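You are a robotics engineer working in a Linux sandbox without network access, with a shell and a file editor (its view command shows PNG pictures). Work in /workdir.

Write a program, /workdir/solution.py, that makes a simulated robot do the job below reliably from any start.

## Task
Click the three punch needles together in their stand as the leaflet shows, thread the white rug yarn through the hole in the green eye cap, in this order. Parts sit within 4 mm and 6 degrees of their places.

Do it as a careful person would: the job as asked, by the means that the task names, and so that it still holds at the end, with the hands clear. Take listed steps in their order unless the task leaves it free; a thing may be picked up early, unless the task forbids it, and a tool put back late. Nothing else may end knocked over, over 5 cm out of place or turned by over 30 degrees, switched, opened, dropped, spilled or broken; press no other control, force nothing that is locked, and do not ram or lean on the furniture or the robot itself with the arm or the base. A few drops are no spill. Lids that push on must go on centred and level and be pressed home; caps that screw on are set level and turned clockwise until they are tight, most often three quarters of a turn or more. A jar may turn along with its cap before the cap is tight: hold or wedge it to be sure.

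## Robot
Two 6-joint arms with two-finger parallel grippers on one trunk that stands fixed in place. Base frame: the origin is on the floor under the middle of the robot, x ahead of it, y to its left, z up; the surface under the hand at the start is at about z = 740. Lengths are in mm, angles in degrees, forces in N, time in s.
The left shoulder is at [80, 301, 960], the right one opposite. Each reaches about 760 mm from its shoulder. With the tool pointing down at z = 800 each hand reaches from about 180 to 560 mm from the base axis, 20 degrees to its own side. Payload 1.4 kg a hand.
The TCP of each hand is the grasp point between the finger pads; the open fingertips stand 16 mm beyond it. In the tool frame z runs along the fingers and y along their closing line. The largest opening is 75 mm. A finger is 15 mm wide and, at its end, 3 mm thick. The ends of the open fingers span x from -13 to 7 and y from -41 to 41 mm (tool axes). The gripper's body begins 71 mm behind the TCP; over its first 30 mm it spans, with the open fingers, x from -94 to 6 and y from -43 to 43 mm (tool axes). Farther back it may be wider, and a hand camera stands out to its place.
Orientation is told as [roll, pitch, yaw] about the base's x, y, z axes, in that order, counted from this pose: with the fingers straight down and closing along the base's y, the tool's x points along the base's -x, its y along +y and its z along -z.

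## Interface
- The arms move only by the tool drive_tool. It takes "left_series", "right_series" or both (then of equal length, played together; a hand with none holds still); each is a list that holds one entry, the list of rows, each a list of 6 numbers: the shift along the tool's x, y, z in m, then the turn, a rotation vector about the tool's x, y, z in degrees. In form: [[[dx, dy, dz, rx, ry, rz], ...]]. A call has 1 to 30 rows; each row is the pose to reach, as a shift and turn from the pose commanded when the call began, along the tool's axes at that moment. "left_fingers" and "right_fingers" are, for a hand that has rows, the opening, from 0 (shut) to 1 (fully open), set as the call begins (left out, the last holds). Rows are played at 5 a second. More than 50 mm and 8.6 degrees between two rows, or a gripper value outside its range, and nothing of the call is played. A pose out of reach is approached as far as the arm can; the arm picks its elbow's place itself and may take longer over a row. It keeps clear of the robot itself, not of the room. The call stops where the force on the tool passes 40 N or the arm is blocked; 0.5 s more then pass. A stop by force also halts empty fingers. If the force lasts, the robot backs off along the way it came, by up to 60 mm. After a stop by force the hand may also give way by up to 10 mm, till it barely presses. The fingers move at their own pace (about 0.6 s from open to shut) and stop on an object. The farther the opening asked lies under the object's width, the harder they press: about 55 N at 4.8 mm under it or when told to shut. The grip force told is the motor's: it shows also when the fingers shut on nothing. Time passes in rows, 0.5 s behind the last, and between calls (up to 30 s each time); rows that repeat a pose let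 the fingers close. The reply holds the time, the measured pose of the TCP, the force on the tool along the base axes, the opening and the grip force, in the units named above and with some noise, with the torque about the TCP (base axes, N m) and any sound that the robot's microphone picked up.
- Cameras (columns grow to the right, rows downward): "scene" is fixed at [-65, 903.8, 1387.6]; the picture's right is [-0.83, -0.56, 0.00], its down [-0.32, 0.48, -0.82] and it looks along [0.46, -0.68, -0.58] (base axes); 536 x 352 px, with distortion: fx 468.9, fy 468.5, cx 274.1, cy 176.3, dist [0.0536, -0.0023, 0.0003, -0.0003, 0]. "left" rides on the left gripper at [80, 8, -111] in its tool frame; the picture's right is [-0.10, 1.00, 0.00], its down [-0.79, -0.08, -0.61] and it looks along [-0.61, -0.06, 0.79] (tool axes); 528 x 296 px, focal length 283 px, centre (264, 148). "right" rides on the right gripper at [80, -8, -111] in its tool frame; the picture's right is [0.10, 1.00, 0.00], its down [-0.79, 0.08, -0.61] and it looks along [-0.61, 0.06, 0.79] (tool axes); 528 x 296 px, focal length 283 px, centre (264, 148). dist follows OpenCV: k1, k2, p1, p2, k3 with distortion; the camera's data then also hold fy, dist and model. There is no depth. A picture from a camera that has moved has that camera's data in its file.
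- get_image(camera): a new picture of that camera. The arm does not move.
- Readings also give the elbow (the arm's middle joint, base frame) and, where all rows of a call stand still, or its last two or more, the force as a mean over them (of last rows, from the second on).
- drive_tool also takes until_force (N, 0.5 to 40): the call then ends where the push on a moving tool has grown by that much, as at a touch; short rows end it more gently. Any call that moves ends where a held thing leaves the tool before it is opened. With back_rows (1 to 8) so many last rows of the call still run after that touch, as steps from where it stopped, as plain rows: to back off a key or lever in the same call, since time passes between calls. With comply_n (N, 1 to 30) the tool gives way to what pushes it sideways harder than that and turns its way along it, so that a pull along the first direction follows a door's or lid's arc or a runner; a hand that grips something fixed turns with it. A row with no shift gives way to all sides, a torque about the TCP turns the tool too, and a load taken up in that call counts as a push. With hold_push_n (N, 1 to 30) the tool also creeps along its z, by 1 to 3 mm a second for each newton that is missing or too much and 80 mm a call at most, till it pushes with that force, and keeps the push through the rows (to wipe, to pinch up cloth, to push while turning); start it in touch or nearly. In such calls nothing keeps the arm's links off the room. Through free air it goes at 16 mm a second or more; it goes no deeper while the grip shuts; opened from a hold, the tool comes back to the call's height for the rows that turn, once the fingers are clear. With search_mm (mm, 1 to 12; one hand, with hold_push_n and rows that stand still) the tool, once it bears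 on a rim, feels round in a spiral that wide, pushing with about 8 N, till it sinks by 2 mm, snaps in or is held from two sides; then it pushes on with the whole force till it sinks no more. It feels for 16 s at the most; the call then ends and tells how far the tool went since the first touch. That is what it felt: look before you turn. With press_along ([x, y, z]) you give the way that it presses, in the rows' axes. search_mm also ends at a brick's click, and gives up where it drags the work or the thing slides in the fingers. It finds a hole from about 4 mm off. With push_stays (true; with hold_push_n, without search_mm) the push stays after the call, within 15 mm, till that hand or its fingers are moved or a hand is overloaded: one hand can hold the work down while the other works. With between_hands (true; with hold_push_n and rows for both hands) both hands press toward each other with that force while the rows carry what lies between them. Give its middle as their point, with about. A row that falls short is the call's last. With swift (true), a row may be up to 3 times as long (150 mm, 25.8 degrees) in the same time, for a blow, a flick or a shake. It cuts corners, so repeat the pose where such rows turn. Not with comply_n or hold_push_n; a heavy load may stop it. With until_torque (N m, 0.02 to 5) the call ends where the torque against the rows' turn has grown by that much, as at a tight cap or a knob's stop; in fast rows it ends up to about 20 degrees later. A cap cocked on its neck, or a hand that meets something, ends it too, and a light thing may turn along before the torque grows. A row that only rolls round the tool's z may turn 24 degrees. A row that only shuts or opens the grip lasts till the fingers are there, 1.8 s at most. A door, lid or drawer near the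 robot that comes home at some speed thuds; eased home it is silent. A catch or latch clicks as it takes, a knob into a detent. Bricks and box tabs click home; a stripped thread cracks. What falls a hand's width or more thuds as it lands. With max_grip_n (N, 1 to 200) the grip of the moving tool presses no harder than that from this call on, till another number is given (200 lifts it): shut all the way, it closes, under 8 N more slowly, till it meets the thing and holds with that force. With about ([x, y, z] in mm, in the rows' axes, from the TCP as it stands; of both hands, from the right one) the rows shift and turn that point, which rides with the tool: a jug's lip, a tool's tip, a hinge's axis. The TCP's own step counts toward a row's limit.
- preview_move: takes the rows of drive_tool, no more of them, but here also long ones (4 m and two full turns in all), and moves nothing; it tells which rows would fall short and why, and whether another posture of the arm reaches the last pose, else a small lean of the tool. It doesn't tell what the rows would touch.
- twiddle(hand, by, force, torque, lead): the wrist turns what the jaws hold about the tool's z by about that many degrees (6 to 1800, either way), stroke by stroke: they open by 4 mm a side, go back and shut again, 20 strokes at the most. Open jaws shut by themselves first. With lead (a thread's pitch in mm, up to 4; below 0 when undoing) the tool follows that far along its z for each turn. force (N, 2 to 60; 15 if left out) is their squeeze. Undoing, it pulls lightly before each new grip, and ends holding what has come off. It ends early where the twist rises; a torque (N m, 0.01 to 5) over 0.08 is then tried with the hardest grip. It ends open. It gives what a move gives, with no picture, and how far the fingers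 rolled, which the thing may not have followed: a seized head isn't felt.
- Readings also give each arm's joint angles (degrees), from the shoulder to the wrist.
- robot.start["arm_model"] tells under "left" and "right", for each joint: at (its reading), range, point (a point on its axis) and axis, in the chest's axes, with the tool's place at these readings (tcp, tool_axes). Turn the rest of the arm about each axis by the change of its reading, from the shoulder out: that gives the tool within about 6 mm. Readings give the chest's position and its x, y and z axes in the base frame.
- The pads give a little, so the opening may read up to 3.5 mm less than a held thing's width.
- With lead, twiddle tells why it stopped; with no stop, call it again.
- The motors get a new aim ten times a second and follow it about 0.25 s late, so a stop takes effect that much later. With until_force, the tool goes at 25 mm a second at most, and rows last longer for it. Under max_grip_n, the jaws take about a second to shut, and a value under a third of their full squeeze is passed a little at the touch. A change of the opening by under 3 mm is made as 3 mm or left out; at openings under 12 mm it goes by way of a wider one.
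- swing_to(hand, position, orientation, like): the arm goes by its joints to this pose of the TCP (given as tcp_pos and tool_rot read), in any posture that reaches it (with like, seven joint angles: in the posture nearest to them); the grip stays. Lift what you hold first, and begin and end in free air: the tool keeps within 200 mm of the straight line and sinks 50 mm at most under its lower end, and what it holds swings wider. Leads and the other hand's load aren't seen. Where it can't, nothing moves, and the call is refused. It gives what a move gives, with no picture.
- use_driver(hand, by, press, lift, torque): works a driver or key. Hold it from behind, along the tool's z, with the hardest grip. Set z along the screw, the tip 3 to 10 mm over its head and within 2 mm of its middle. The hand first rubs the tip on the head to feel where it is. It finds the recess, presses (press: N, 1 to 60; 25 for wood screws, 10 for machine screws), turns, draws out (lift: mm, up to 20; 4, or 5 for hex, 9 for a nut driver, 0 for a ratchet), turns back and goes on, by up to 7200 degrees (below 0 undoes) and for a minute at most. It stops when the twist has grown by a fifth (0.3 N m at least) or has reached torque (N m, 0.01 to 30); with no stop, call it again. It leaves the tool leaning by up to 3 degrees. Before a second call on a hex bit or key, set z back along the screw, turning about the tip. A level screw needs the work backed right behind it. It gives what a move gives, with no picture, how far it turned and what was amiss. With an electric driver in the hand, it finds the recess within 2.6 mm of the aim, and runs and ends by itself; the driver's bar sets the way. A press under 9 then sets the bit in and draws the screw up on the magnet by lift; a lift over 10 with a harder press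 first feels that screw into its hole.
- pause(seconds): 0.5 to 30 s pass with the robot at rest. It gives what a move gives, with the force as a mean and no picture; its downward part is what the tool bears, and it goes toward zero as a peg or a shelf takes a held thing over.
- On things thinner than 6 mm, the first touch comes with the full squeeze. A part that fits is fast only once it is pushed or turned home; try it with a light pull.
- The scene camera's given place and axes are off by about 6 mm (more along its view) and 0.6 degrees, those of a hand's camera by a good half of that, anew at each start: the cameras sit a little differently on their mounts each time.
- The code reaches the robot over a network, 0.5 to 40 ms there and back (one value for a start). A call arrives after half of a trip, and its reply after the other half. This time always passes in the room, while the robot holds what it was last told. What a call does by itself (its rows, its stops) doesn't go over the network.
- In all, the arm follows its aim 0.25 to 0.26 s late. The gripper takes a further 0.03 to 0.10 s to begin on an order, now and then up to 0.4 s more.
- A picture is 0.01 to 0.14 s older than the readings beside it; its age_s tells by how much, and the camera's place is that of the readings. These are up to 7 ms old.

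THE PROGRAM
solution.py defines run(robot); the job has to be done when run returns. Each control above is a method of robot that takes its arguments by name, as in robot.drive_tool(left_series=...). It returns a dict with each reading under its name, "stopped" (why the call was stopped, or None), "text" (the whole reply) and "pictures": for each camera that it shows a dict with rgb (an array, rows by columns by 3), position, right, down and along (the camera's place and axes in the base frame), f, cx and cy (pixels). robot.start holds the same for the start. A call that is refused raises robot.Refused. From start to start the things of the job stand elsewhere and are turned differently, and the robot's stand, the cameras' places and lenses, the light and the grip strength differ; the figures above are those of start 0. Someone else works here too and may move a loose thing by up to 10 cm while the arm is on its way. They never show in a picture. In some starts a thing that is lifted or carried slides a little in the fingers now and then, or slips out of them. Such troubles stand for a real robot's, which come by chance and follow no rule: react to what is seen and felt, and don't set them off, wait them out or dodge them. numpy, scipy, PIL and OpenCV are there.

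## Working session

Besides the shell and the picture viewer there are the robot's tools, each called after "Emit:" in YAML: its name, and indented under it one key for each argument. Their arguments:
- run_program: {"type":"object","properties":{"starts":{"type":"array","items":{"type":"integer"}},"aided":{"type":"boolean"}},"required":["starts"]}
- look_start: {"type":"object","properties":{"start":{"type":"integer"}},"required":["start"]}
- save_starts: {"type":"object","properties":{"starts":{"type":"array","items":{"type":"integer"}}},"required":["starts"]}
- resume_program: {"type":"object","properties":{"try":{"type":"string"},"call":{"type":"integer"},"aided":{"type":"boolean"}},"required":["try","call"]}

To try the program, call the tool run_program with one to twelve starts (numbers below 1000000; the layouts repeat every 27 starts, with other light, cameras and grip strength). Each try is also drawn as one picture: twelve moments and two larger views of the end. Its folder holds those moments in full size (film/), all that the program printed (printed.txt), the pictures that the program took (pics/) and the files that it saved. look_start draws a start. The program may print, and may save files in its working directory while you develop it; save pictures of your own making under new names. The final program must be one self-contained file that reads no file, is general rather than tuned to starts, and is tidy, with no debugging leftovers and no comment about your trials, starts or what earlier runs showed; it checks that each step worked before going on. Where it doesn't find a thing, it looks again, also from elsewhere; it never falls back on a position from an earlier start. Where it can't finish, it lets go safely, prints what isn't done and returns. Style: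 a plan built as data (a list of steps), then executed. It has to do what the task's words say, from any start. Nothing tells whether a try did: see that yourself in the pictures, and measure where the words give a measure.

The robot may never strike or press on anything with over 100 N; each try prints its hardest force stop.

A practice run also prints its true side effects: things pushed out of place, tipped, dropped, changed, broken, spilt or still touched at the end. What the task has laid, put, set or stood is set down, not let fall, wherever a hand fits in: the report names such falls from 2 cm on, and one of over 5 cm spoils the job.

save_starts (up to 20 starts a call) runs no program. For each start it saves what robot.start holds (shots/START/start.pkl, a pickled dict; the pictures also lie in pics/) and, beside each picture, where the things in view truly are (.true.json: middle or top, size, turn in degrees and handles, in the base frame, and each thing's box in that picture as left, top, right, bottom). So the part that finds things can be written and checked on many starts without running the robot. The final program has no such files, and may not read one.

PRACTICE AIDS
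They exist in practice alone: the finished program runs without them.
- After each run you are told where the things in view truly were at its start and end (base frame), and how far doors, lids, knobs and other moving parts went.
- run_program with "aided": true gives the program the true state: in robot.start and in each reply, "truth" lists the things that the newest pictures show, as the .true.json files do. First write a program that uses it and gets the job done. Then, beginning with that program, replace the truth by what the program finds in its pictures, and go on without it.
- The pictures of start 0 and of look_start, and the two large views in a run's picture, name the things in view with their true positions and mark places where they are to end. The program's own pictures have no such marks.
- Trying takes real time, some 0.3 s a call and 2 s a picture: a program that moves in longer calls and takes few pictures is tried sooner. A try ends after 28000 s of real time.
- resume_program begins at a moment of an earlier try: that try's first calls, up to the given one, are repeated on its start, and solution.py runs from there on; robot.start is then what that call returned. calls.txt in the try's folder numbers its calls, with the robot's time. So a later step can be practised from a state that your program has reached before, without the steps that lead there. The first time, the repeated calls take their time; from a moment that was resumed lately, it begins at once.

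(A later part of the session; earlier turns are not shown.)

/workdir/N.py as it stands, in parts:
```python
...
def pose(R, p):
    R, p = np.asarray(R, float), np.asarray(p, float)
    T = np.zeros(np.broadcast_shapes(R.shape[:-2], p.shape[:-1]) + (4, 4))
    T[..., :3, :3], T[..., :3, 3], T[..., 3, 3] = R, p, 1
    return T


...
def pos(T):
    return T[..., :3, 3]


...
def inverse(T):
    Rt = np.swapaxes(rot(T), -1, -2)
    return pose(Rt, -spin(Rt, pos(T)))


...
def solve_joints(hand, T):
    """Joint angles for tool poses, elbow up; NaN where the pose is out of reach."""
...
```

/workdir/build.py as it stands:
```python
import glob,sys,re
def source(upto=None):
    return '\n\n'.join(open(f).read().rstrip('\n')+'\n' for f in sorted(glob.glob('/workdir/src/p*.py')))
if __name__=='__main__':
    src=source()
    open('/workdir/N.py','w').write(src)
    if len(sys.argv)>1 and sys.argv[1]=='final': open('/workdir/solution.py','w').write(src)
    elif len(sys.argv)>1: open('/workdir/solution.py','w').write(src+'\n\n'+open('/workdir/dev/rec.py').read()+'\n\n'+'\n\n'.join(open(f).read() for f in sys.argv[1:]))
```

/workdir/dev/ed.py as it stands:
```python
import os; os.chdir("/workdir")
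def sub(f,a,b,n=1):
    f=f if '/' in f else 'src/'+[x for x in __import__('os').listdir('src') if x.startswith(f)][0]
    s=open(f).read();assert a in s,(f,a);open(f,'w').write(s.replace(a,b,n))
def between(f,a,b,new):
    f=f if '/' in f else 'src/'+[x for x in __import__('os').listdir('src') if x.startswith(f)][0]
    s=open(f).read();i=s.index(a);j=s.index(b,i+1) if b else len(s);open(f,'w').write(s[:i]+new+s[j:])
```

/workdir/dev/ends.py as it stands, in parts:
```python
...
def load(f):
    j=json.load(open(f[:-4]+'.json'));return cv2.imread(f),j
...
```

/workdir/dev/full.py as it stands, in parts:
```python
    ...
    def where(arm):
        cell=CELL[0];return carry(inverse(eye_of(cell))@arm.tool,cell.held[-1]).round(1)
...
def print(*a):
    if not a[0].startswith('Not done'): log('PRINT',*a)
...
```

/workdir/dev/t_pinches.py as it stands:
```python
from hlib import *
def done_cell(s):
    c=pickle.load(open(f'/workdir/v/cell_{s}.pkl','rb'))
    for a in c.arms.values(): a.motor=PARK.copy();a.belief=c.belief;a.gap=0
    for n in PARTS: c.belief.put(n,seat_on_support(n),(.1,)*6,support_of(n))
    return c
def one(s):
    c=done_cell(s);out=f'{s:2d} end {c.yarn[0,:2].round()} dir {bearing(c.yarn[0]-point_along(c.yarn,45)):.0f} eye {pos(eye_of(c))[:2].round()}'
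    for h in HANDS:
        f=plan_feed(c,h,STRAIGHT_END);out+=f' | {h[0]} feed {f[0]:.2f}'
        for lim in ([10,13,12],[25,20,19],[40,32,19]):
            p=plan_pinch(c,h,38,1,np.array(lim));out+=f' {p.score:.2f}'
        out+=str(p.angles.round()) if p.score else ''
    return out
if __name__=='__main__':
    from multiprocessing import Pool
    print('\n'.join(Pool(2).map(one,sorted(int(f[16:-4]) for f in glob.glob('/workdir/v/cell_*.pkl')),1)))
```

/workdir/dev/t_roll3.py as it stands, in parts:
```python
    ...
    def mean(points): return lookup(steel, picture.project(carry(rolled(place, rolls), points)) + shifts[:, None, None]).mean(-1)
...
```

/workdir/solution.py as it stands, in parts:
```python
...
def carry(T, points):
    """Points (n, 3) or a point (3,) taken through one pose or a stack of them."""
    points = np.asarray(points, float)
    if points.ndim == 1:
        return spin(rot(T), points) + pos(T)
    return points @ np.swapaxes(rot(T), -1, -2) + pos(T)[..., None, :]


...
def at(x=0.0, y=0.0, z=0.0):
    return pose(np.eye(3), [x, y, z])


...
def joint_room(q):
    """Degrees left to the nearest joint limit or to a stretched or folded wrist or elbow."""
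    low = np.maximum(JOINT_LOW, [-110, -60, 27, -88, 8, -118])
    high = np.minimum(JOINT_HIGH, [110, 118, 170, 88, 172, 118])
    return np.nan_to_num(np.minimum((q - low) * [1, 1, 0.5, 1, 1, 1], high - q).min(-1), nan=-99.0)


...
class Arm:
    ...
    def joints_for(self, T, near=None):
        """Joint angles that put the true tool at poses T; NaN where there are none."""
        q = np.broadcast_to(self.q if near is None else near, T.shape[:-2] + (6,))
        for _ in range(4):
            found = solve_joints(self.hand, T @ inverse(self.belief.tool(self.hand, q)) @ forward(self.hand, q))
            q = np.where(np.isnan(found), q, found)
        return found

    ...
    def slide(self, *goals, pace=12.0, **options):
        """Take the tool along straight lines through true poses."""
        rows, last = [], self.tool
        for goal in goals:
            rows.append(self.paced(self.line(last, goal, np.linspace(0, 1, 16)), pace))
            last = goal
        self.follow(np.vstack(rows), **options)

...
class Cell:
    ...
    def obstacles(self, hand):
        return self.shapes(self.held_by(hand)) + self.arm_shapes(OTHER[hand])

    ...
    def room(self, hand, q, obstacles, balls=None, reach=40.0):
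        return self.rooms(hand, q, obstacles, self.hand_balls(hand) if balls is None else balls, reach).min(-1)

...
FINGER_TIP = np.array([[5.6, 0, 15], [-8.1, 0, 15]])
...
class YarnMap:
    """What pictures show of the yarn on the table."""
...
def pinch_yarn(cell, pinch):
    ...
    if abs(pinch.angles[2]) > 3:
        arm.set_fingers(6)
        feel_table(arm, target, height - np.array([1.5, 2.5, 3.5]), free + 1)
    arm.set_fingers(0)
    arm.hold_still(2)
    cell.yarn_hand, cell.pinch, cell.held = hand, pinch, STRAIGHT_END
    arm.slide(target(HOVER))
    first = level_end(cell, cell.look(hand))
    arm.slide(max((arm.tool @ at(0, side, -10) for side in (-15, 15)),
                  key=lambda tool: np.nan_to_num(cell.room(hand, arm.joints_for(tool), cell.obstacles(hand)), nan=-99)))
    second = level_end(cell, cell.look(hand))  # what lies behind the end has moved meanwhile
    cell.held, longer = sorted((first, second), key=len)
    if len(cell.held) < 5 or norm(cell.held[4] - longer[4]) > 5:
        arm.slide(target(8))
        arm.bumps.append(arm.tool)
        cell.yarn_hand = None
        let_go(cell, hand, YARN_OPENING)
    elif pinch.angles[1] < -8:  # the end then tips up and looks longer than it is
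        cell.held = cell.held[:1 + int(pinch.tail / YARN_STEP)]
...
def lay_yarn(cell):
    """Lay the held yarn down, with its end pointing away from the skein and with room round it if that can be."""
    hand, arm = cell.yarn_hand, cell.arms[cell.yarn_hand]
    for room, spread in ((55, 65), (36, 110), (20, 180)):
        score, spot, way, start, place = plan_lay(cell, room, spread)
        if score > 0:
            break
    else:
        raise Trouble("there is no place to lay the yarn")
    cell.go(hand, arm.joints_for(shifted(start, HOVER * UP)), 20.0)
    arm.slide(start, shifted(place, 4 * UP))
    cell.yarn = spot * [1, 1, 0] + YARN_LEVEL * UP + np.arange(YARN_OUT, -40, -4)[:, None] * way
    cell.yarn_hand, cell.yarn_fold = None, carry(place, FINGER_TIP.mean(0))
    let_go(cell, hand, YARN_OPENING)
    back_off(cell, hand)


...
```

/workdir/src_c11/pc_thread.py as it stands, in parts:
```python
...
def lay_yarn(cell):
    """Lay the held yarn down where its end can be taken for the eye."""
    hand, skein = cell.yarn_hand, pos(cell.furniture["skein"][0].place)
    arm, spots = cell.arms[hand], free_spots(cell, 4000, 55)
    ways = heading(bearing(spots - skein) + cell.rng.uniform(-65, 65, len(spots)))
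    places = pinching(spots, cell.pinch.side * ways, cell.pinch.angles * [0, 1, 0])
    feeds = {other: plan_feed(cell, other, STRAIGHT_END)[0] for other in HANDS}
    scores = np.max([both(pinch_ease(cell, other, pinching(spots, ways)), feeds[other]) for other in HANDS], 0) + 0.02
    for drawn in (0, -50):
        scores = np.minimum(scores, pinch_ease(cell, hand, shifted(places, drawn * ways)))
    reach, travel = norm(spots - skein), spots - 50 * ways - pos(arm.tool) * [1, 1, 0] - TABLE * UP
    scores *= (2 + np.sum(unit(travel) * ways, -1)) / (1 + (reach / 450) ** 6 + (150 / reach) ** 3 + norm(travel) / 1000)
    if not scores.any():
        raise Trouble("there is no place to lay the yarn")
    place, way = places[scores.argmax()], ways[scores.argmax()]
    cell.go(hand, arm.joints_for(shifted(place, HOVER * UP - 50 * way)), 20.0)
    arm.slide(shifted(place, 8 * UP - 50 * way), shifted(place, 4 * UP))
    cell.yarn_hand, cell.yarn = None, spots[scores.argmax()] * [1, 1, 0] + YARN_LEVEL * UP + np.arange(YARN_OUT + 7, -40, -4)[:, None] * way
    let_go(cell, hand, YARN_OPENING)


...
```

```bash
cd /workdir; cat src/pb_yarn.py; cat src/pd_plan.py
```

```text
# ---------------------------------------------------------------- finding the yarn

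YARN_LEVEL = TABLE + 1.5
YARN_STEP = 2.0  # between the points of a run that is traced in space
LONGEST_RUN = 70.0
UNDECIDED = 0.28
YARN_LENGTH = 700.0  # from the skein to the free end
LOOSE_YARN = Box(at(500, 100, TABLE), np.array([900, 1400, 44]))  # its loops may stand up from the table


def strands(picture, width):
    """For each pixel, from 0 to 1, how much it looks like the middle of a pale line about so many pixels wide.

    Such a line may be lighter or darker than its ground. Two more channels hold its doubled angle.
    """
    rgb, reach, angles, contrasts = picture.rgb, int(1.6 * width + 2), np.arange(0, 180, 22.5), []
    shades = np.dstack([rgb.mean(-1), 1.3 * (rgb[..., 0] - rgb[..., 2]), 1.3 * (rgb[..., 1] - rgb[..., ::2].mean(-1))])
    grid = np.stack(np.meshgrid(*[np.arange(-reach, reach + 1.0)] * 2), -1)
    for angle in angles:
        offsets = [grid @ about(2, angle)[:2, :2] - [0, side * (0.75 * width + 1)] for side in (-1, 0, 1)]
        kernels = [np.exp(-norm(offset / [0.85 * width + 0.7, 0.23 * width + 0.35]) ** 2) for offset in offsets]
        left, middle, right = (cv2.filter2D(shades, -1, kernel / kernel.sum()) for kernel in kernels)
        step, rise = right - left, middle - left
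        between = np.clip(np.sum(rise * step, -1) / (np.sum(step**2, -1) + 1), 0, 1)
        contrasts.append(np.maximum(norm(rise - between[..., None] * step) - 0.07 * norm(step), 0))
    soft, contrasts = cv2.GaussianBlur(rgb, (0, 0), 0.2 * width), np.stack(contrasts, -1)
    bright = soft.max(-1)
    pale = np.clip((0.33 - (bright - soft.min(-1)) / (bright + 25)) / 0.14, 0, 1) * np.clip(bright / 40 - 1.7, 0, 1)
    line = contrasts.max(-1) * pale / (0.3 * bright + 90)
    crest = line / (cv2.dilate(line, np.ones((3, 3)), iterations=max(round(width / 3), 1)) + 0.005)
    channels = np.dstack([np.ones_like(line), unit(contrasts**2 @ heading(2 * angles)[:, :2])])
    return (channels * (np.clip(4.5 * line - 0.12, 0, 1) * crest)[..., None]).astype(np.float32)


def past_kink(value, path, step, before):
    """A path that ends at a sharp bend of a line, carried on round that bend; None where the line ends there."""
    ways = heading(np.arange(0.0, 360, 10))
    probes = np.array(path[-3:])[:, None, None] + ways[:, None] * np.arange(5.0, 14, 2)[:, None]
    fresh = norm(probes[..., None, :] - [*before, *path]).min(-1) > 3.5
    fits = np.sort(value(probes) * fresh)[..., :3].mean(-1)
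    corner, k = np.unravel_index(fits.argmax(), fits.shape)
    if fits.max() > 0.35:
        onward = [path[corner - 3] + distance * ways[k] for distance in np.arange(step, 7, step)]
        return path[:len(path) - 2 + corner] + onward
    return None


def follow_strand(value, start, direction, step, most=YARN_LENGTH, before=()):
    """Points along a line on the table, as far as value(points) shows it or until it joins itself or those before."""
    path, turns = [start], np.arange(-44.0, 45, 4)
    while len(path) * step < most:
        ways = heading(direction + turns)
        values = value(path[-1] + ways[:, None] * step * np.array([0.7, 1.2, 1.8, 2.5])[:, None])
        k = np.argmax(values.mean(-1) * (1 - (turns / 90) ** 2))
        if values[k].max() > 0.22:
            path.append(path[-1] + step * ways[k])
        elif len(path) > 3 and (longer := past_kink(value, path, step, before)):
            path = longer
        else:
            break
        direction = bearing(path[-1] - path[-2])
        if len(path) > 12 and norm(np.array(path[-8:])[:, None] - [*before, *path[:-12]]).min(-1).max() < 0.8 * step:
            del path[-8:]
            break
    path = np.array(path)
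    return path[:1 + max([0, *np.flatnonzero(value(path) > 0.22)])]


def strand_through(value, seed, step, origin):
    """The whole line that passes through a point; the half that sets out toward an origin is traced first."""
    directions = bearing(origin - seed) + np.arange(-90, 90, 10)
    probes = seed + heading(directions)[:, None] * step * np.linspace(-3, 3, 9)[:, None]
    direction = directions[value(probes).mean(-1).argmax()]
    first = follow_strand(value, seed, direction, step)[:0:-1]
    return np.vstack([first, follow_strand(value, seed, direction + 180, step, before=first)])


def point_along(line, distance):
    lengths = np.concatenate([[0], np.cumsum(norm(np.diff(line, axis=0)))])
    return np.stack([np.interp(distance, lengths, column) for column in line.T], -1)


def length_of(line):
    return norm(np.diff(line, axis=0)).sum()


def plain_evidence(picture, spot):
    """A function that tells from 0 to 1 how well a picture shows yarn at points near a spot on the table."""
    image = strands(picture, 3 * picture.f[0] / norm(picture.local(spot)))
    return lambda points: lookup(image, picture.project(points))[..., 0] * picture.shows(points)


def realign(picture, line, distance):
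    """A line on the table, shifted onto the yarn that a close picture shows round a distance along it."""
    shifts = np.array(list(itertools.product(range(-12, 13), range(-12, 13), [0])))
    stretch = point_along(line, distance + np.arange(-24, 25, 2.0))
    fits = plain_evidence(picture, stretch[12])(stretch + shifts[:, None]).mean(-1)
    return line + shifts[np.argmax(fits / (1 + norm(shifts) / 30) - 0.1 * shifts.any(-1))]


@dataclass
class End:
    """A line of yarn on the table that may begin at its free end."""
    line: np.ndarray
    bare: float  # the share of open table round its beginning
    close: bool  # that has been seen from close by
    merit: float


class YarnMap:
    """What pictures show of the yarn on the table."""

    def __init__(self, cell, pictures=()):
        self.skein = cell.furniture["skein"][0].place
        self.sums = np.zeros(PLAN.shape[:2] + (4,), np.float32)  # of yarn, wood and closeness, and of their weights
        for picture in pictures:
            self.add(cell, picture)

    def solids(self, cell):
        skein = Rod(carry(self.skein, [-32, 0, 0]), carry(self.skein, [32, 0, 0]), 33)
        return [*map(cell.shape, cell.known()), skein, *cell.furniture["point block"], *cell.furniture["leaflet"]]

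    def add(self, cell, picture, spot=None):
        """Take a picture in; a close one of a spot replaces what the others have shown round there."""
        width = 2.5 if spot is None else 3 * picture.f[0] / norm(picture.local(spot))
        line = cv2.dilate(strands(picture, width)[..., 0], np.ones((2 * int(width / 4) + 1,) * 2))
        layers = np.dstack([line, 1 - paleness(picture), np.full_like(line, spot is not None), np.ones_like(line)])
        layers, weight = in_plan(picture, layers, YARN_LEVEL, self.solids(cell))
        if spot is not None:
            layers[norm(PLAN - spot[:2]) > 70, 2] = 0
            self.sums *= 1 - weight[..., None]
        self.sums += weight[..., None] ** 2 * layers

    def spots(self, least):
        """Where it shows yarn at least so well, the nearest to the skein first."""
        spots = plan_points(YARN_LEVEL)[self.layers()[..., 0] > least]
        return spots[np.argsort(norm(spots - pos(self.skein)))]

    def layers(self):
        """Yarn, wood and closeness; what has not been seen counts as half wood."""
        layers = (self.sums[..., :3] + np.float32([0, 0.001, 0])) / (self.sums[..., 3:] + 0.002)
        layers[..., 0] *= np.pad(ndimage.uniform_filter(layers[..., 1], 9)[1:-1, 1:-1] > 0.35, 1)
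        layers[norm(PLAN - pos(self.skein)[:2]) > YARN_LENGTH, 0] = 0
        return layers

    def ends(self, cell):
        """Both ends of every line, the likeliest free end first."""
        layers, seeds, lines, ends = self.layers(), self.spots(0.45), [], []

        def shown(points):
            return lookup(layers, (points[..., :2] - PLAN_CORNER) / PLAN_STEP)

        while len(seeds):
            found = strand_through(lambda points: shown(points)[..., 0], seeds[0], 3.0, pos(self.skein))
            seeds = seeds[1:][norm(seeds[1:, None] - found).min(-1) > 6]
            lines += [found, found[::-1]] * (len(found) > 11)
        for line in lines:
            onward = heading(bearing(line[0] - line[3]) + np.arange(-60, 61, 10))
            fan = line[0] + onward * np.arange(7.0, 24, 2)[:, None, None]
            yarn, wood, close = np.moveaxis(shown(fan), -1, 0)
            bare = np.mean(wood * (clearance(fan, 0, self.solids(cell) + cell.furniture["skein"]) > 3))
            bare *= cell.yarn_fold is None or norm(line[0] - cell.yarn_fold) > 20
            merit = bare**2 * (1 - 0.8 * yarn[:5].max()) * np.sqrt(np.sum(shown(line)[:200, 0] ** 2))
            ends.append(End(line, bare, close[:4].min() > 0.6, merit))
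        return sorted(ends, key=lambda end: -end.merit)

    def outermost(self, cell):
        """The longest line, from where it is farthest from the skein."""
        line = max((end.line for end in self.ends(cell)), key=len, default=None)
        if line is None:
            raise Trouble("the yarn is not to be found")
        k = norm(line - pos(self.skein)).argmax()
        return max(line[k:], line[k::-1], key=len)


def examine_ends(cell, line):
    """Look closely at the beginning of a line and then at other likely ends; gives the line of the first that lies free."""
    looked = []
    while line is not None and len(looked) < 6:
        looked.append(point_along(line, 10))
        cell.yarn_map.add(cell, cell.view(looked[-1], (0, 25)), looked[-1])
        ends = [end for end in cell.yarn_map.ends(cell)
                if (end.bare > 0.75 if end.close else end.bare > 0.3 and norm(looked - end.line[0]).min() > 25)]
        line = ends[0].line if ends else None
        if ends and ends[0].close:
            return line
    return None


def find_yarn(cell):
    """Find the yarn's free end; tells whether that worked."""
    skein = pos(cell.furniture["skein"][0].place)
    near = pos(cell.place(EYED)) if cell.yarn is None else cell.yarn[0]
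    between = norm(WORK_AREA - skein) + norm(WORK_AREA - near) < norm(skein - near) + 300
    cell.yarn = examine_ends(cell, cell.yarn)
    for points, count in ((WORK_AREA[between], 8), (WORK_AREA, 14)):
        if cell.yarn is None:
            cell.yarn_map = YarnMap(cell, search(cell, points, count))
            cell.yarn = examine_ends(cell, next((end.line for end in cell.yarn_map.ends(cell)), None))
    return cell.yarn is not None


def sight_range(picture, shapes):
    """For every fourth pixel, how far it is to the first of some shapes."""
    rays = picture.ray(np.stack(np.meshgrid(*(np.arange(0, size + 4, 4) for size in picture.size)), -1))
    ranges = np.full(rays.shape[:-1], 40.0)
    for _ in range(24):
        ranges += np.maximum(clearance(pos(picture.place) + ranges[..., None] * rays, 0, shapes) - 1, 0)
    return ranges.astype(np.float32)


def yarn_evidence(cell, picture, spot):
    """A function that tells from 0 to 1 how well a picture shows yarn that runs through points near a spot along directions.

    Where they are hidden or lie before a pale ground, it is undecided.
    """
    scale = picture.f[0] / norm(picture.local(spot))
    pale = cv2.blur(paleness(picture) * np.clip((picture.rgb.min(-1) - 60) / 100, 0, 1), (5 * round(3 * scale) + 1,) * 2)
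    image = np.dstack([strands(picture, 3 * scale), np.clip(pale - 0.4, 0, UNDECIDED)])
    ranges = sight_range(picture, cell.other_arm_in(picture) + [cell.shape(name) for name in cell.known() if name in PARTS])

    def value(points, ways):
        pixels = picture.project(points)
        (line, cosine, sine, least), run = lookup(image, pixels).T, (picture.project(points + ways) - pixels) / scale
        doubled = heading(2 * bearing(run))
        line -= 0.6 * np.minimum(2 * norm(run), 1) * (line - doubled[:, 0] * cosine - doubled[:, 1] * sine)
        hidden = norm(points - pos(picture.place)) > lookup(ranges, pixels / 4) + 3
        return np.where(picture.shows(points), np.maximum(line, np.maximum(least, UNDECIDED * hidden)), UNDECIDED)

    return value


def agreement(cell, pictures, spot):
    """The evidence of several pictures together: one that denies the yarn weighs most, and none runs in the needle."""
    evidence = [yarn_evidence(cell, picture, spot) for picture in pictures]
    needle = [cell.shape(name) for name in (EYED, support_of(EYED)) if name in cell.known()]

    def value(points, ways):
        together = np.exp(np.mean([np.log(shown(points, ways) + 0.08) for shown in evidence], 0)) - 0.08
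        return np.where(clearance(points, 0, needle, 1) > -1.5, together, 0)

    return value


def cone(*rings):
    """Directions round z, for each ring (angle, count) so many at that angle, and their angles."""
    angles, turns = np.array([(angle, 360 * k / count) for angle, count in rings for k in range(count)]).T
    return (about(2, turns) @ about(0, angles))[..., 2], angles


def trace_yarn(value, starts, penalties, way, spread, expected=0.0, longest=LONGEST_RUN):
    """The likeliest run of the yarn from one of some starts to its tip, setting out within an angle of a direction.

    Up to its expected length, little evidence is enough.
    """
    bends, angles = cone((0, 1), (9, 6), (24, 6))
    ways, off = cone(*((angle, 1 + angle // 3) for angle in range(0, spread + 1, 15)))
    paths, ways = np.repeat(starts, len(ways), 0)[:, None], np.tile(spin(frame_along(way), ways), (len(starts), 1))
    totals = -(penalties[:, None] + (off / 70) ** 2).ravel()
    best, dips = (totals.max(), paths[totals.argmax()]), np.zeros(len(totals))
    parents, costs = np.arange(len(totals)), 0
    while len(parents) and (length := paths.shape[1] * YARN_STEP) <= longest:
        tips = paths[parents, -1] + YARN_STEP * ways
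        needed = np.interp(length - expected, [-5, 1, 9], [0.17, 0.43, 0.43 + 0.15 * (expected > 0)])
        gains = YARN_STEP * (value(tips, ways) - needed) - costs
        totals, dips = totals[parents] + gains, np.maximum(dips[parents] - gains, 0)
        order = np.argsort(-totals)[:4000]
        order = order[(dips[order] < 3) & (norm(paths[parents[order], :-4] - tips[order, None]) > 8).all(-1)]
        keep = order[np.sort(np.unique(np.round(np.hstack([tips / 0.9, ways / 0.3])[order]), True, axis=0)[1])[:600]]
        paths, totals, dips = np.hstack([paths[parents[keep]], tips[keep, None]]), totals[keep], dips[keep]
        best = max([best, *zip(totals[:1], paths[:1])], key=lambda offer: offer[0])
        ways = np.einsum("nij,bj->nbi", frame_along(ways[keep]), bends).reshape(-1, 3)
        parents, costs = np.repeat(np.arange(len(keep)), len(bends)), np.tile((angles / 45) ** 2, len(keep))
    return best[1]


def patch(centre, way, reach):
    """Points of a disc square to a direction, and how far each is from its centre."""
    across = np.array(list(itertools.product(np.arange(-reach, reach + 0.1), np.arange(-reach, reach + 0.1), [0])))
    across = across[norm(across) <= reach]
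    return centre + spin(frame_along(way), across), norm(across)


def watch(cell, spots, way, hands, pictures, count, keep_off=()):
    """Add pictures that show some spots along a direction from different sides, with nothing pale behind them."""
    pale, target, pictures = cell.furniture["leaflet"] + cell.furniture["skein"], spots.mean(0), list(pictures)
    screens = [cell.shape(name) for name in cell.known() if name in PARTS and name != EYED]
    screens += [shape for hand in HANDS if hand not in hands for shape in cell.arm_shapes(hand)]

    def dark_ground(sights):
        behind = target + sights[..., None, :] * np.arange(0.0, 330, 10)[:, None]
        return np.clip(clearance(behind, 0, pale, 25).min(-1) / 25, 0.1, 1)

    def rate(sights):
        before = spots[:, None, None] - sights[:, None] * np.geomspace(3, 200, 20)[:, None]
        worth = dark_ground(sights) * (1 - (sights @ way) ** 2) ** 2
        worth *= np.clip(clearance(before, 0, screens, 3).min(-1) / 3, 0.03, 1).mean(0) ** 3
        taken = [unit(target - pos(picture.place)) for picture in pictures]
        for sight in taken:
            share = dark_ground(sight) / max(sum(map(dark_ground, taken)), 0.2)
            worth *= np.clip(np.abs(sights @ unit(np.cross(sight, way))), 0.1, 0.85) ** (2 * share)
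        return worth

    for _ in range(count):
        pictures.append(cell.view(target, (0, 70), hands, rate, keep_off))
    return pictures
# ---------------------------------------------------------------- the plan


@dataclass
class Step:
    words: str
    action: callable
    subject: str = None  # when this is undone, so is the step
    arguments: tuple = ()
    stage: str = ""  # within a stage, the steps on one subject need not wait for those on another
    vital: bool = True  # the later steps cannot do without it
    tries: int = 6
    failures: int = 0
    done: bool = False


def finish(cell):
    for hand in HANDS:
        cell.park(hand)


def make_plan(cell):
    """The leaflet's steps, each for the three needles, the hardest to get at first; then the yarn."""
    def remoteness(colour):
        return carry(cell.place("stand"), [*HOLES[colour], 0])[0] + 40 * (colour == "blue")

    def squaring(name, subject, stage=""):
        words = f"turn the eye of the {name} across the stand"
        return Step(words, square_eye, subject, (name,), stage, vital=False, tries=2)

    plan, colours = [Step("find the stand", find_stand, "stand")], sorted(COLOURS, key=remoteness, reverse=True)
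    for kind in KINDS:
        if kind == "handle":
            loose = [(f"{colours[k]} handle", colours[:k]) for k in (1, 2)]
            loose += [(f"{colour} cap", colours) for colour in colours]
            for name, before in loose:
                plan.append(Step(f"lay the {name} handy", make_handy, None, (name, before), vital=False, tries=2))
        for name in (f"{colour} {kind}" for colour in colours):
            plan.append(Step(f"put the {name} in its place", set_in_place, name, (name,), kind))
            if kind != "point":
                plan.append(Step(f"click the {name} home", click, name, (name,), kind, vital=False, tries=4))
            if kind == "cap":
                plan.append(squaring(name, name, kind))
    return plan + [squaring(EYED, "yarn"),
                   Step("take the end of the yarn", take_yarn, "yarn"),
                   Step("push the yarn into the green eye", feed_yarn, "yarn"),
                   Step("draw the yarn through the green eye", draw_yarn, "yarn"),
                   *(squaring(f"{colour} cap", "yarn") for colour in COLOURS),
                   Step("see that the yarn stays in the green eye", check_yarn, "yarn"),
                   Step("take the hands away", finish)]


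def put_aside(cell, name):
    """Lay a held part down wherever it can be taken again, as flat and as low as its hold allows."""
    hand = cell.parent(name)
    check_hold(cell, name)
    flat, scores = relay_places(cell, name, seat_table(cell, name))
    for tilt, height in ((0, 0), (0, 5), (0, 12), (35, 0), (45, 0), (60, 0)):
        places = flat @ nudge([0, 0, 0, -tilt, 0, 0])
        places = shifted(places, np.maximum(TABLE - PARTS[name].lowest(places), height)[:, None] * UP)
        score, place = plan_laying(cell, hand, name, cell.belief.relative(name), 0, places, scores)
        if score > 0:
            return lay_down(cell, name, place)
    raise Trouble(f"there is no place to lay the {name}")


def back_off(cell, hand):
    """Lift a hand out from among the things; an empty one close to the other arm goes the way that parts them most."""
    arm, other = cell.arms[hand], cell.arm_shapes(OTHER[hand])
    ways = np.array([HOVER * UP, HOVER / 3 * UP])
    if cell.is_empty(hand) and clearance(*cell.arm_balls(hand, arm.q, cell.hand_balls(hand)), other).min() < 40:
        ways = unit(cell.rng.normal(size=(150, 3)) + 0.5 * UP) * HOVER
        q = arm.joints_for(shifted(arm.tool, np.array([0.15, 0.5, 1])[:, None, None] * ways))
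        ways = ways[np.argsort(-np.nan_to_num(cell.room(hand, q, cell.obstacles(hand), reach=60).sum(0), nan=-999))]
    elif pos(arm.tool)[2] > STAND_TOP + 150:
        return
    for way in ways[joint_room(arm.joints_for(shifted(arm.tool, ways))) > 0][:1]:
        arm.slide(shifted(arm.tool, way), pace=8)


def clear_hand(cell, hand):
    """Leave a hand empty and out of the way, with what it held laid down."""
    arm = cell.arms[hand]
    if cell.is_empty(hand):
        if np.abs(arm.q - PARK).max() < 3:
            return
        if arm.opening == 0 and arm.gap > 2:
            arm.set_fingers(arm.gap + 16)
    elif cell.yarn_hand == hand:
        if cell.threaded is not None:
            return leave_yarn(cell, hand)
        if norm(carry(arm.tool, cell.held) - pos(eye_of(cell))).min() < 10:
            arm.slide(arm.tool @ at(*(cell.held[0] - cell.held[-1])), pace=5)
    back_off(cell, hand)
    for name in cell.held_by(hand):
        put_aside(cell, name)
    if cell.yarn_hand == hand:
        lay_yarn(cell)
    cell.park(hand)


def setbacks(cell):
    """What can end a step early; the last two arise where too little has been seen to reckon with."""
    return Trouble, cell.robot.Refused, ValueError, IndexError


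def recover(cell):
    """Clear both hands, trying again where that goes wrong itself."""
    for hand in sorted(HANDS, key=cell.is_empty, reverse=True) * 3:
        try:
            clear_hand(cell, hand)
        except setbacks(cell) as trouble:
            print(f"While clearing the {hand} hand: {trouble}")


def next_step(plan):
    """The first step that is not done; one that has failed twice lets the others of its stage go first."""
    waiting = [step for step in plan if not step.done and (step.vital or step.failures < step.tries)]
    ready = [step for k, step in enumerate(waiting) if k == 0 or step.stage and step.stage == waiting[0].stage
             and all(earlier.subject != step.subject for earlier in waiting[:k])]
    return min(ready, key=lambda step: step.failures // 2, default=None)


def execute(cell, plan):
    """Do the steps, until none is left or a vital one keeps failing; tells whether none is left."""
    while step := next_step(plan):
        if step.failures >= step.tries:
            return False
        try:
            if step.failures and step.action is set_in_place:
                check_support(cell, step.subject)
            step.action(cell, *step.arguments)
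            step.done = True
        except setbacks(cell) as trouble:
            print(f"Could not {step.words}: {trouble}")
            step.failures += 1
            recover(cell)
            undone = ["yarn", *(name for name in PARTS if not cell.is_seated(name))] + ["stand"] * (cell.stand_misses > 0)
            for other in plan:
                other.done &= other.subject not in undone
    return True


def run(robot):
    cell = Cell(robot)
    plan = [Step("look the table over", survey)]
    if execute(cell, plan):
        plan += make_plan(cell)
        execute(cell, plan)
    for step in plan:
        if not step.done:
            print(f"Not done: {step.words}")
```

```bash
cd /workdir; cat src/p6_arm.py; cat runs/045_start191/printed.txt 2>/dev/null || ls runs | tail -15
```

```text
# ---------------------------------------------------------------- moving an arm

DEAD_BAND = np.array([0.25, 0.85, 0.48, 0.46, 0.39, 0.39])  # degrees by which friction holds a joint off its aim
PLAY = np.array([0.19, 0.06, 0.02, 0.04, 0.08, 0.08])  # degrees of slack behind the motor
SCATTER = np.array([0.12, 0.2, 0.15, 0.18, 0.12, 0.12])  # degrees by which a short step of a joint misses
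STRICT, LAX = np.array([1, 1, 0.6, 0.7, 0.7, 0.5]), np.array([1, 1, 1, 0.18, 0.18, 0.18])  # weights on shift and turn
STIFFNESS = np.radians([75.0, 75, 75, 15, 11, 11])  # N m for each degree
GENTLY = (0, 0.12, 0.3, 0.5, 0.7, 0.88, 1, 1)  # the shares of a short run at its rows
FULL_GAP = 75.0


class Trouble(Exception):
    """A step did not work out."""


class Arm:
    """Drives one arm along true paths, making up for the friction and slack of its joints."""

    def __init__(self, robot, hand, belief):
        self.robot, self.hand, self.belief = robot, hand, belief
        self.slack, self.snaps, self.bumps, self.grip = np.zeros(6), 0, [], None
        self.read(robot.start)
        self.aim = self.motor.copy()
        self.opening = self.gap

    def read(self, reply):
        def reading(name):
            return reply[f"{self.hand}_{name}"]

        self.told = pose(told_rotation(reading("tool_rot")), reading("tcp_pos"))
        self.motor = np.delete(reading("joint angles"), 2)
        self.sharpen(self.told)
        self.gap = reading("finger_gap")
        self.force = np.array(reply.get(f"{self.hand}_mean force") or reading("ft_force"))
        self.text = reply["text"]
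        self.snaps += "snap" in str(reply.get("heard"))

    def sharpen(self, told):
        """A told pose gives the joint angles more finely than their own readings."""
        exact = solve_joints(self.hand, told)
        if np.all(np.abs(exact - self.motor) < 0.6):
            self.motor = exact

    @property
    def q(self):
        return self.motor - self.slack

    @property
    def tool(self):
        return self.belief.tool(self.hand, self.q)

    def joints_for(self, T, near=None):
        """Joint angles that put the true tool at poses T; NaN where there are none."""
        q = np.broadcast_to(self.q if near is None else near, T.shape[:-2] + (6,))
        for _ in range(4):
            found = solve_joints(self.hand, T @ inverse(self.belief.tool(self.hand, q)) @ forward(self.hand, q))
            q = np.where(np.isnan(found), q, found)
        return found

    def send(self, aims, **options):
        """Play joint aims as rows, with more between those that lie too far apart."""
        aims = np.vstack([self.aim, aims])
        steps = offset_of(forward(self.hand, aims[:-1]), forward(self.hand, aims[1:]))
        counts = 1 + np.maximum(norm(steps[:, :3]) / 44, norm(steps[:, 3:]) / 7.6).astype(int)
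        aims = np.vstack([np.linspace(a, b, count + 1)[1:] for a, b, count in zip(aims, aims[1:], counts)])
        for rows in np.split(aims, range(30, len(aims), 30)):
            before = self.motor
            moves = offset_of(forward(self.hand, self.aim), forward(self.hand, rows)) * [1e-3, 1e-3, 1e-3, 1, 1, 1]
            reply = self.robot.drive_tool(**{f"{self.hand}_series": [moves.tolist()]}, **options)
            self.read(reply)
            self.slack = np.clip(self.slack + self.motor - before, -PLAY, PLAY)
            self.belief.travel(self.hand, np.abs(self.motor - before).sum())
            self.aim = rows[-1].copy()
            if reply["stopped"] or "out of reach" in self.text:
                self.aim = self.motor.copy()
                self.bumps.append(self.tool)
                raise Trouble(f"the {self.hand} arm stopped short")

    def follow(self, path, free=True, **options):
        """Take the joints through a path, a row for each of its points; free says that it ends in free air."""
        for begin in range(0, len(path), 29):
            lead = np.clip(self.aim - self.q, -DEAD_BAND - PLAY, DEAD_BAND + PLAY)
            turning, run, aims = self.q, np.zeros(6), []
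            for q in path[begin:begin + 29]:
                step = np.where(np.abs(q - turning) > 0.03, q - turning, 0)
                lead = np.where(step != 0, np.sign(step) * (DEAD_BAND + PLAY), lead)
                run = np.where(step * run < 0, step, run + step)
                turning = turning + step
                aims.append(turning + lead)
            self.send(np.array(aims + aims[-1:]), **options)
            self.slack = np.where(np.abs(run) > 0.6, np.sign(run) * PLAY, self.slack)
            if begin + 29 >= len(path):
                self.come_to_rest()
            if free and norm(self.force) < 8:
                off = self.motor + (np.abs(run) > 0.6) * np.sign(run) * DEAD_BAND - self.aim
                usual = np.where(np.abs(run) > 0.6, 0.3, DEAD_BAND + 0.3)
                self.aim += off - np.clip(off, -usual, usual)

    def paced(self, path, pace):
        """Rows along a finely divided joint path, easing in and out; pace is the longest step in mm."""
        tools = forward(self.hand, path)
        steps = offset_of(tools[:-1], tools[1:])
        effort = np.max([norm(steps[:, :3]) / pace, norm(steps[:, 3:]) / min(5.8, 0.4 * pace),
                         np.abs(np.diff(path, axis=0)).max(-1) / 8], 0)
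        done = np.concatenate([[0], np.cumsum(effort + 1e-9)])
        count = int(done[-1] + 1.5) + 1
        speed = np.minimum(1, np.minimum(np.arange(count) + 0.8, np.arange(count)[::-1] + 0.8) / 2)
        marks = np.cumsum(speed) / speed.sum() * done[-1]
        return np.column_stack([np.interp(marks, done, angles) for angles in path.T])

    def swing(self, stations, pace=32.0):
        """Go by the joints through the given postures."""
        rows, last = [], self.q
        for q in stations:
            rows.append(self.paced(np.linspace(last, q, 24), pace))
            last = q
        self.follow(np.vstack(rows))

    def line(self, begin, end, fractions):
        """Joint angles along a straight line between true poses."""
        path = self.joints_for(blend(begin, end, np.array(fractions)))
        if np.isnan(path).any() or joint_room(path[1:]).min() < -1.5:
            raise Trouble(f"the {self.hand} arm cannot reach along that line")
        return path

    def slide(self, *goals, pace=12.0, **options):
        """Take the tool along straight lines through true poses."""
        rows, last = [], self.tool
        for goal in goals:
            rows.append(self.paced(self.line(last, goal, np.linspace(0, 1, 16)), pace))
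            last = goal
        self.follow(np.vstack(rows), **options)

    def miss(self, goal, point):
        """The shift of a point of the tool and the turn, in base axes, that are still missing to a true pose."""
        return np.concatenate([carry(goal, point) - carry(self.tool, point), turn_of(rot(goal) @ rot(self.tool).T)])

    def rates(self, point):
        """Shift of a point of the tool (mm) and turn (degrees) in base axes for a degree of each joint."""
        J = jacobian(self.hand, self.q)
        lever = spin(rot(self.tool), point)
        return np.vstack([np.radians(1000 * J[:3] + np.cross(J[3:].T, lever).T), J[3:]])

    def creep(self, goal, point=(0, 0, 0), weights=STRICT, rows=1):
        """One short step toward a true pose, by as few joints as will do, since each one that moves adds scatter."""
        J, miss = self.rates(point) * weights[:, None], self.miss(goal, point) * weights
        used = np.array(list(itertools.product((0, 1), repeat=6)))
        steps = np.linalg.pinv(J * used[:, None]) @ miss * used
        step = steps[np.argmin(norm(steps @ J.T - miss) ** 2 + used @ (SCATTER * norm(J.T)) ** 2)]
        way, lead = np.sign(step), self.aim - self.motor
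        lead = np.where(way * lead > 0.6 * DEAD_BAND, lead, way * DEAD_BAND)
        taut = np.where(step != 0, self.q + way * PLAY + lead, self.aim)
        if step.any():
            self.send(np.linspace(taut + step, taut, rows)[::-1])

    def settle(self, goal, point=(0, 0, 0), within=0.6, weights=STRICT, give=0.0):
        """Creep on until a point of the tool is where a true pose has it; each try is content with a little less.

        Where the tool bears on something, the pose rises by up to give.
        """
        for allowed in within + 0.07 * np.arange(16):
            if norm(self.miss(goal, point) * weights * [1, 1, 1, 0.6, 0.6, 0.6]) < allowed:
                break
            if give > 0 and self.force[2] > 3 and norm(self.force) > 6:
                goal, give = shifted(goal, 1.2 * UP), give - 1.2
            self.creep(goal, point, weights)
            if norm(self.force) > 12 and norm(self.miss(goal, point)[:3]) > 2.5:
                self.bumps.append(self.tool)
                raise Trouble(f"something is in the way of the {self.hand} hand")

    def run_up(self, goal, point, shift, within=0.9):
        """Come to a true pose by a shift, with every joint taut.

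        The same run errs the same way, so it is corrected and made again until a point of the tool ends where it should.
        """
        first, last = self.line(shifted(goal, -shift), goal, (0, 1))
        way = np.where(last < first, -1, 1)
        first, lead = last - way * np.maximum(np.abs(last - first), 0.3), way * (DEAD_BAND + PLAY)
        for _ in range(4):
            self.follow(np.linspace(self.q, first, 4)[1:], free=False)
            self.send(lead + first + np.outer(GENTLY, last - first))
            self.come_to_rest()
            if norm(self.miss(goal, point)[:3]) < within:
                break
            lead += 0.9 * (last - self.q)

    def run_on(self, shift):
        """Go on from such a run by a shift, with the joints as taut as they are."""
        self.send(self.aim + self.line(self.tool, shifted(self.tool, shift), GENTLY[1:]) - self.q)

    def lean(self, force, goal, point):
        """One step toward pressing straight down with a force at a point of the tool, which keeps the goal's attitude."""
        J = self.rates(point)
        torque = np.degrees(J[:3].T @ np.clip(self.force - force * UP, -5, 5)) / 1000
        upright = np.linalg.solve(J, self.miss(goal, point) * [0.3, 0.3, 0, 0.5, 0.5, 0.5])
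        aims = np.linspace(self.aim, self.aim + 0.7 * torque / STIFFNESS + upright, 4)
        self.send(aims[[1, 2, 3, 3, 3, 3]])

    def hold_still(self, rows=3, **options):
        self.send(np.tile(self.aim, (rows, 1)), **options)

    def come_to_rest(self):
        """A stretched arm goes on swaying after a move."""
        for _ in range(4 if self.q[2] < 48 else 0):
            before = self.motor
            self.hold_still(2)
            if np.abs(self.motor - before).max() < 0.4:
                break

    def set_fingers(self, opening):
        if opening != self.opening or abs(self.gap - opening) > 3:
            self.opening = opening
            self.hold_still(1, **{f"{self.hand}_fingers": float(np.clip(opening / FULL_GAP, 0, 1))})
Could not take the end of the yarn: the right arm cannot reach along that line
Could not push the yarn into the green eye: the yarn does not go into the eye
Could not take the end of the yarn: the end of the yarn cannot be taken
Could not draw the yarn through the green eye: the yarn is not in the eye
Could not take the end of the yarn: the end of the yarn cannot be taken
Could not take the end of the yarn: something is in the way of the right hand
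Could not take the end of the yarn: the end of the yarn cannot be taken
Could not push the yarn into the green eye: the yarn does not go into the eye
```

```bash
cd /workdir; grep -n "^def at\b\|^def at(" -A8 src/p1_geom.py; grep -n "def joint_room" -A6 src/*.py; grep -n "def room" -A14 src/p7_cell.py; grep -n "^def ease" -A22 src/*.py; grep -n "^def from_above" -A5 src/*.py; grep -n "HOVER =\|HOVER,\|, HOVER" src/*.py | head -5; grep -n "yarn_map" src/*.py; sed -n 855,875p runs/045_start191/calls.txt | cut -c1-260
```

```text
136:def at(x=0.0, y=0.0, z=0.0):
137-    return pose(np.eye(3), [x, y, z])
138-
139-
140-def blend(A, B, fractions):
141-    """Poses on the straight way from A to B."""
142-    f = np.asarray(fractions, float)[:, None]
143-    return pose(rot(A) @ turn(f * turn_of(rot(A).T @ rot(B))), pos(A) + f * (pos(B) - pos(A)))
144-
src/p1_geom.py:211:def joint_room(q):
src/p1_geom.py-212-    """Degrees left to the nearest joint limit or to a stretched or folded wrist or elbow."""
src/p1_geom.py-213-    low = np.maximum(JOINT_LOW, [-110, -60, 27, -88, 8, -118])
src/p1_geom.py-214-    high = np.minimum(JOINT_HIGH, [110, 118, 170, 88, 172, 118])
src/p1_geom.py-215-    return np.nan_to_num(np.minimum((q - low) * [1, 1, 0.5, 1, 1, 1], high - q).min(-1), nan=-99.0)
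121:    def rooms(self, hand, q, obstacles, balls, reach):
122-        """How far each ball of the hand and the arm stays from the table, the trunk and the obstacles."""
123-        points, radii = self.arm_balls(hand, q, balls)
124-        rooms = np.minimum(clearance(points, radii, obstacles, reach), points[..., 2] - radii - TABLE)
125-        rooms[..., -1] = np.minimum(rooms[..., -1], 2 * body_room(hand, q, balls) - 20)
126-        return rooms
127-
128:    def room(self, hand, q, obstacles, balls=None, reach=40.0):
129-        return self.rooms(hand, q, obstacles, self.hand_balls(hand) if balls is None else balls, reach).min(-1)
130-
131-    def route(self, hand, goal, margin=22.0):
132-        """Postures that lead an arm to goal by straight joint moves, or None."""
133-        arm, obstacles, balls = self.arms[hand], self.obstacles(hand), self.hand_balls(hand)
134-        ends = np.array([arm.q, goal])
135-        tight = self.room(hand, ends, obstacles, balls)
136-
137-        def free(a, b):
138-            way = np.linspace(a, b, 4 + int(np.abs(a - b) @ [0.5, 0.5, 0.4, 0.25, 0.2, 0.1]))
139-            gone = np.abs(way[:, None] - ends) @ [1, 1, 0.8, 0.5, 0.4, 0.2]
140-            needed = np.minimum(margin, (np.minimum(0.8 * tight, tight) - 0.5 + 0.7 * gone).min(-1))
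141-            return np.all(self.room(hand, way, obstacles, balls, margin + 1) >= needed)
142-
src/p9_grasps.py:75:def ease(cell, hand, stations, opening, loose, firm=()):
src/p9_grasps.py-76-    """From 0 (impossible) to 1, how easily a tool passes through each series of poses (station, series, 4, 4).
src/p9_grasps.py-77-
src/p9_grasps.py-78-    It may come close to the firm shapes, whose places are well known, and keeps farther off the loose ones.
src/p9_grasps.py-79-    """
src/p9_grasps.py-80-    if not stations.size:
src/p9_grasps.py-81-        return np.zeros(0)
src/p9_grasps.py-82-    q = cell.arms[hand].joints_for(stations)
src/p9_grasps.py-83-    score = np.clip(joint_room(q).min(0) / 16 - 0.1, 0, 1) * (np.abs(np.diff(q, axis=0)).max((0, 2), initial=0) < 30)
src/p9_grasps.py-84-    for bump in cell.arms[hand].bumps:
src/p9_grasps.py-85-        offsets = offset_of(bump, stations)
src/p9_grasps.py-86-        score /= 1 + 9 * ((norm(offsets[..., :3]) < 35) & (norm(offsets[..., 3:]) < 22)).any(0)
src/p9_grasps.py-87-    balls = gripper_balls(hand, opening)
src/p9_grasps.py-88-    wanted = np.concatenate([np.clip(2.4 - 0.08 * balls[:, 2], 1.2, 10), np.full(12, 20)])
src/p9_grasps.py-89-    for postures in q:
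src/p9_grasps.py-90-        if (live := score > 0).any():
src/p9_grasps.py-91-            rooms = cell.rooms(hand, postures[live], firm, balls, 21) / wanted
src/p9_grasps.py-92-            score[live] = np.minimum(score[live], 1.4 * rooms.min(-1) - 0.4)
src/p9_grasps.py-93-        if (live := score > 0).any():
src/p9_grasps.py-94-            rooms = clearance(*cell.arm_balls(hand, postures[live], balls), loose, 26) / (wanted + 5)
src/p9_grasps.py-95-            score[live] = np.minimum(score[live], rooms.min(-1) + 0.1)
src/p9_grasps.py-96-    return np.maximum(score, 0)
src/p9_grasps.py-97-
src/p9_grasps.py:105:def from_above(tools):
src/p9_grasps.py-106-    return np.array([raised(tools, height) for height in (0, CLEAR, HOVER)])
src/p9_grasps.py-107-
src/p9_grasps.py-108-
src/p9_grasps.py-109-@dataclass
src/p9_grasps.py-110-class Grasp:
src/p9_grasps.py:4:CLEAR, HOVER = 22.0, 50.0  # so far up the fingers are off a lying part, and so far they wait over it
src/p9_grasps.py:106:    return np.array([raised(tools, height) for height in (0, CLEAR, HOVER)])
src/pa_steps.py:93:    arm.slide(shifted(arm.tool, HOVER * UP))
src/pa_steps.py:187:    arm.slide(shifted(arm.tool, HOVER * UP))
src/pa_steps.py:234:    cell.go(way.hand, arm.joints_for(raised(shifted(way.tool, back), HOVER)))
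src/p7_cell.py:21:        self.yarn = self.yarn_map = None  # its line on the table from the free end on, and all that has been seen of it
src/p8_survey.py:265:    cell.yarn_map = YarnMap(cell, pictures)
src/p8_survey.py:266:    cell.yarn = next((end.line for end in cell.yarn_map.ends(cell)), None)
src/pb_yarn.py:181:        cell.yarn_map.add(cell, cell.view(looked[-1], (0, 25)), looked[-1])
src/pb_yarn.py:182:        ends = [end for end in cell.yarn_map.ends(cell)
src/pb_yarn.py:198:            cell.yarn_map = YarnMap(cell, search(cell, points, count))
src/pb_yarn.py:199:            cell.yarn = examine_ends(cell, next((end.line for end in cell.yarn_map.ends(cell)), None))
src/pc_thread.py:60:    own, spots = point_along(cell.yarn, out + np.arange(-9.0, 24, 2)), cell.yarn_map.spots(0.5)
src/pc_thread.py:216:            cell.yarn, free = cell.yarn_map.outermost(cell), False
src/pc_thread.py:222:            cell.yarn, cell.yarn_map = None, YarnMap(cell)
855 1396.4 s drive_tool
856 1397.3 s drive_tool
857 1399.7 s drive_tool
858 1402.1 s drive_tool
859 1403.2 s drive_tool
860 1403.2 s get_image
861 1405.5 s drive_tool
862 1409.7 s drive_tool
863 1409.7 s get_image
864 1412.0 s drive_tool
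865 1412.9 s drive_tool
866 1413.6 s drive_tool
867 1414.3 s drive_tool
868 1415.0 s drive_tool
869 1416.1 s drive_tool
870 1417.2 s drive_tool
871 1418.4 s drive_tool
872 1419.5 s drive_tool
873 1420.6 s drive_tool
874 1421.7 s drive_tool
875 1422.8 s drive_tool
```

```bash
cd /workdir; export OMP_NUM_THREADS=1 OPENBLAS_NUM_THREADS=1; cat > /tmp/fix20.py <<'EOF'
import sys
sys.path.insert(0,'/workdir/dev')
from ed import *
sub('pc', '''    arm.slide(max((arm.tool @ at(0, side, -10) for side in (-15, 15)),
                  key=lambda tool: np.nan_to_num(cell.room(hand, arm.joints_for(tool), cell.obstacles(hand)), nan=-99)))
''', '''    asides = np.array([arm.tool @ at(0, side, down) for down in (-10, 10) for side in (-15, 15)])
    q = arm.joints_for(asides)
    arm.slide(asides[np.where(joint_room(q) > 0, cell.room(hand, q, cell.obstacles(hand)), -99).argmax()])
''')
sub('pc', '''    cell.yarn_hand, cell.yarn_fold = None, carry(place, FINGER_TIP.mean(0))
''', '''    cell.yarn_hand, cell.yarn_fold, cell.yarn_map = None, carry(place, FINGER_TIP.mean(0)), YarnMap(cell)
''')
sub('pc', '''            cell.yarn, cell.yarn_map = None, YarnMap(cell)
            if direct''', '''            cell.yarn = None
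            if direct''')
EOF
python3 /tmp/fix20.py && python3 build.py && python3 build.py final && diff final_045.py solution.py; cd dev; timeout 250 python3 smoke.py 2 2>&1 | tail -20
```

```text
3062,3063c3062,3064
<     arm.slide(max((arm.tool @ at(0, side, -10) for side in (-15, 15)),
<                   key=lambda tool: np.nan_to_num(cell.room(hand, arm.joints_for(tool), cell.obstacles(hand)), nan=-99)))
---
>     asides = np.array([arm.tool @ at(0, side, down) for down in (-10, 10) for side in (-15, 15)])
>     q = arm.joints_for(asides)
>     arm.slide(asides[np.where(joint_room(q) > 0, cell.room(hand, q, cell.obstacles(hand)), -99).argmax()])
3109c3110
<     cell.yarn_hand, cell.yarn_fold = None, carry(place, FINGER_TIP.mean(0))
---
>     cell.yarn_hand, cell.yarn_fold, cell.yarn_map = None, carry(place, FINGER_TIP.mean(0)), YarnMap(cell)
3160c3161
<             cell.yarn, cell.yarn_map = None, YarnMap(cell)
---
>             cell.yarn = None
Pinch(hand='right', out=np.float64(44.5), side=1, angles=array([-2.88, -8.22,  3.13]), score=np.float64(0.7054698963264436), leash=np.float64(458.84999999999997), tail=np.float64(44.5)) 3.507343292236328
[359.88   5.23 741.5 ] 5.438544034957886
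Pinch(hand='left', out=np.float64(44.5), side=1, angles=array([-0.64, -3.47,  0.15]), score=np.float64(0.974847110116464), leash=np.float64(458.84999999999997), tail=np.float64(36.0)) 9.580338954925537
[-1.    0.02 -0.  ] 24.210773706436157
[-1.    0.02 -0.  ] 38.473453760147095
True 51.81457042694092
```

```bash
cd /workdir; export OMP_NUM_THREADS=1 OPENBLAS_NUM_THREADS=1; ls runs/045_start191/pics/863* ; cat runs/045_start191/pics/863*.json | head -c 900; echo; grep -n "CAMERA_MOUNT\|MOUNT" N.py | head; grep -n "^def solve_joints" -A4 N.py
```

```text
runs/045_start191/pics/863_right.json
runs/045_start191/pics/863_right.png
{"position": [549.2, -338.7, 903.0], "right": [-0.9983, 0.0548, 0.0226], "down": [0.055, 0.7166, 0.6953], "along": [0.0219, 0.6953, -0.7184], "f": 282.7, "cx": 264.0, "cy": 148.0, "age_s": 0.034}
207:def solve_joints(hand, T):
208-    """Joint angles for tool poses, elbow up; NaN where the pose is out of reach."""
209-    s = SIDE[hand]
210-    w = pos(T) - spin(rot(T), WRIST_TO_TCP) - arm_base(hand)
211-    azimuth = bearing(w)
```

```bash
cd /workdir; export OMP_NUM_THREADS=1 OPENBLAS_NUM_THREADS=1; cat > /tmp/t191.py <<'EOF'
import sys, json
sys.path.insert(0,'/workdir')
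from N import *
d=json.load(open('/workdir/runs/045_start191/pics/863_right.json'))
cam=pose(np.array([d['right'],d['down'],d['along']]).T,d['position'])
M=np.array([[0.10,1.0,0.0],[-0.79,0.08,-0.61],[-0.61,0.06,0.79]]).T
u,_,vt=np.linalg.svd(M)
tool=cam@inverse(pose(u@vt,[80,-8,-111]))
print(pos(tool), solve_joints('right',tool), joint_room(solve_joints('right',tool)))
asides = np.array([tool @ at(0, side, down) for down in (-10, 10) for side in (-15, 15)])
q=solve_joints('right',asides); print(np.round(q,1), joint_room(q))
EOF
python3 /tmp/t191.py
```

```text
[ 551.89951128 -246.44893725  801.66941204] [  8.84372642  63.94475798  46.7133834   69.31168673  83.46823457
 -72.22606208] 9.85669170210041
[[  8.2  71.2  30.2  78.6  83.5 -72.9]
 [  9.2  58.3  55.2  66.4  83.5 -71.8]
 [  8.5  71.2  34.8  74.   83.5 -72.6]
 [  9.5  59.6  57.4  63.   83.5 -71.6]] [ 1.61955479 14.08744242  3.91325662 15.18014148]
```

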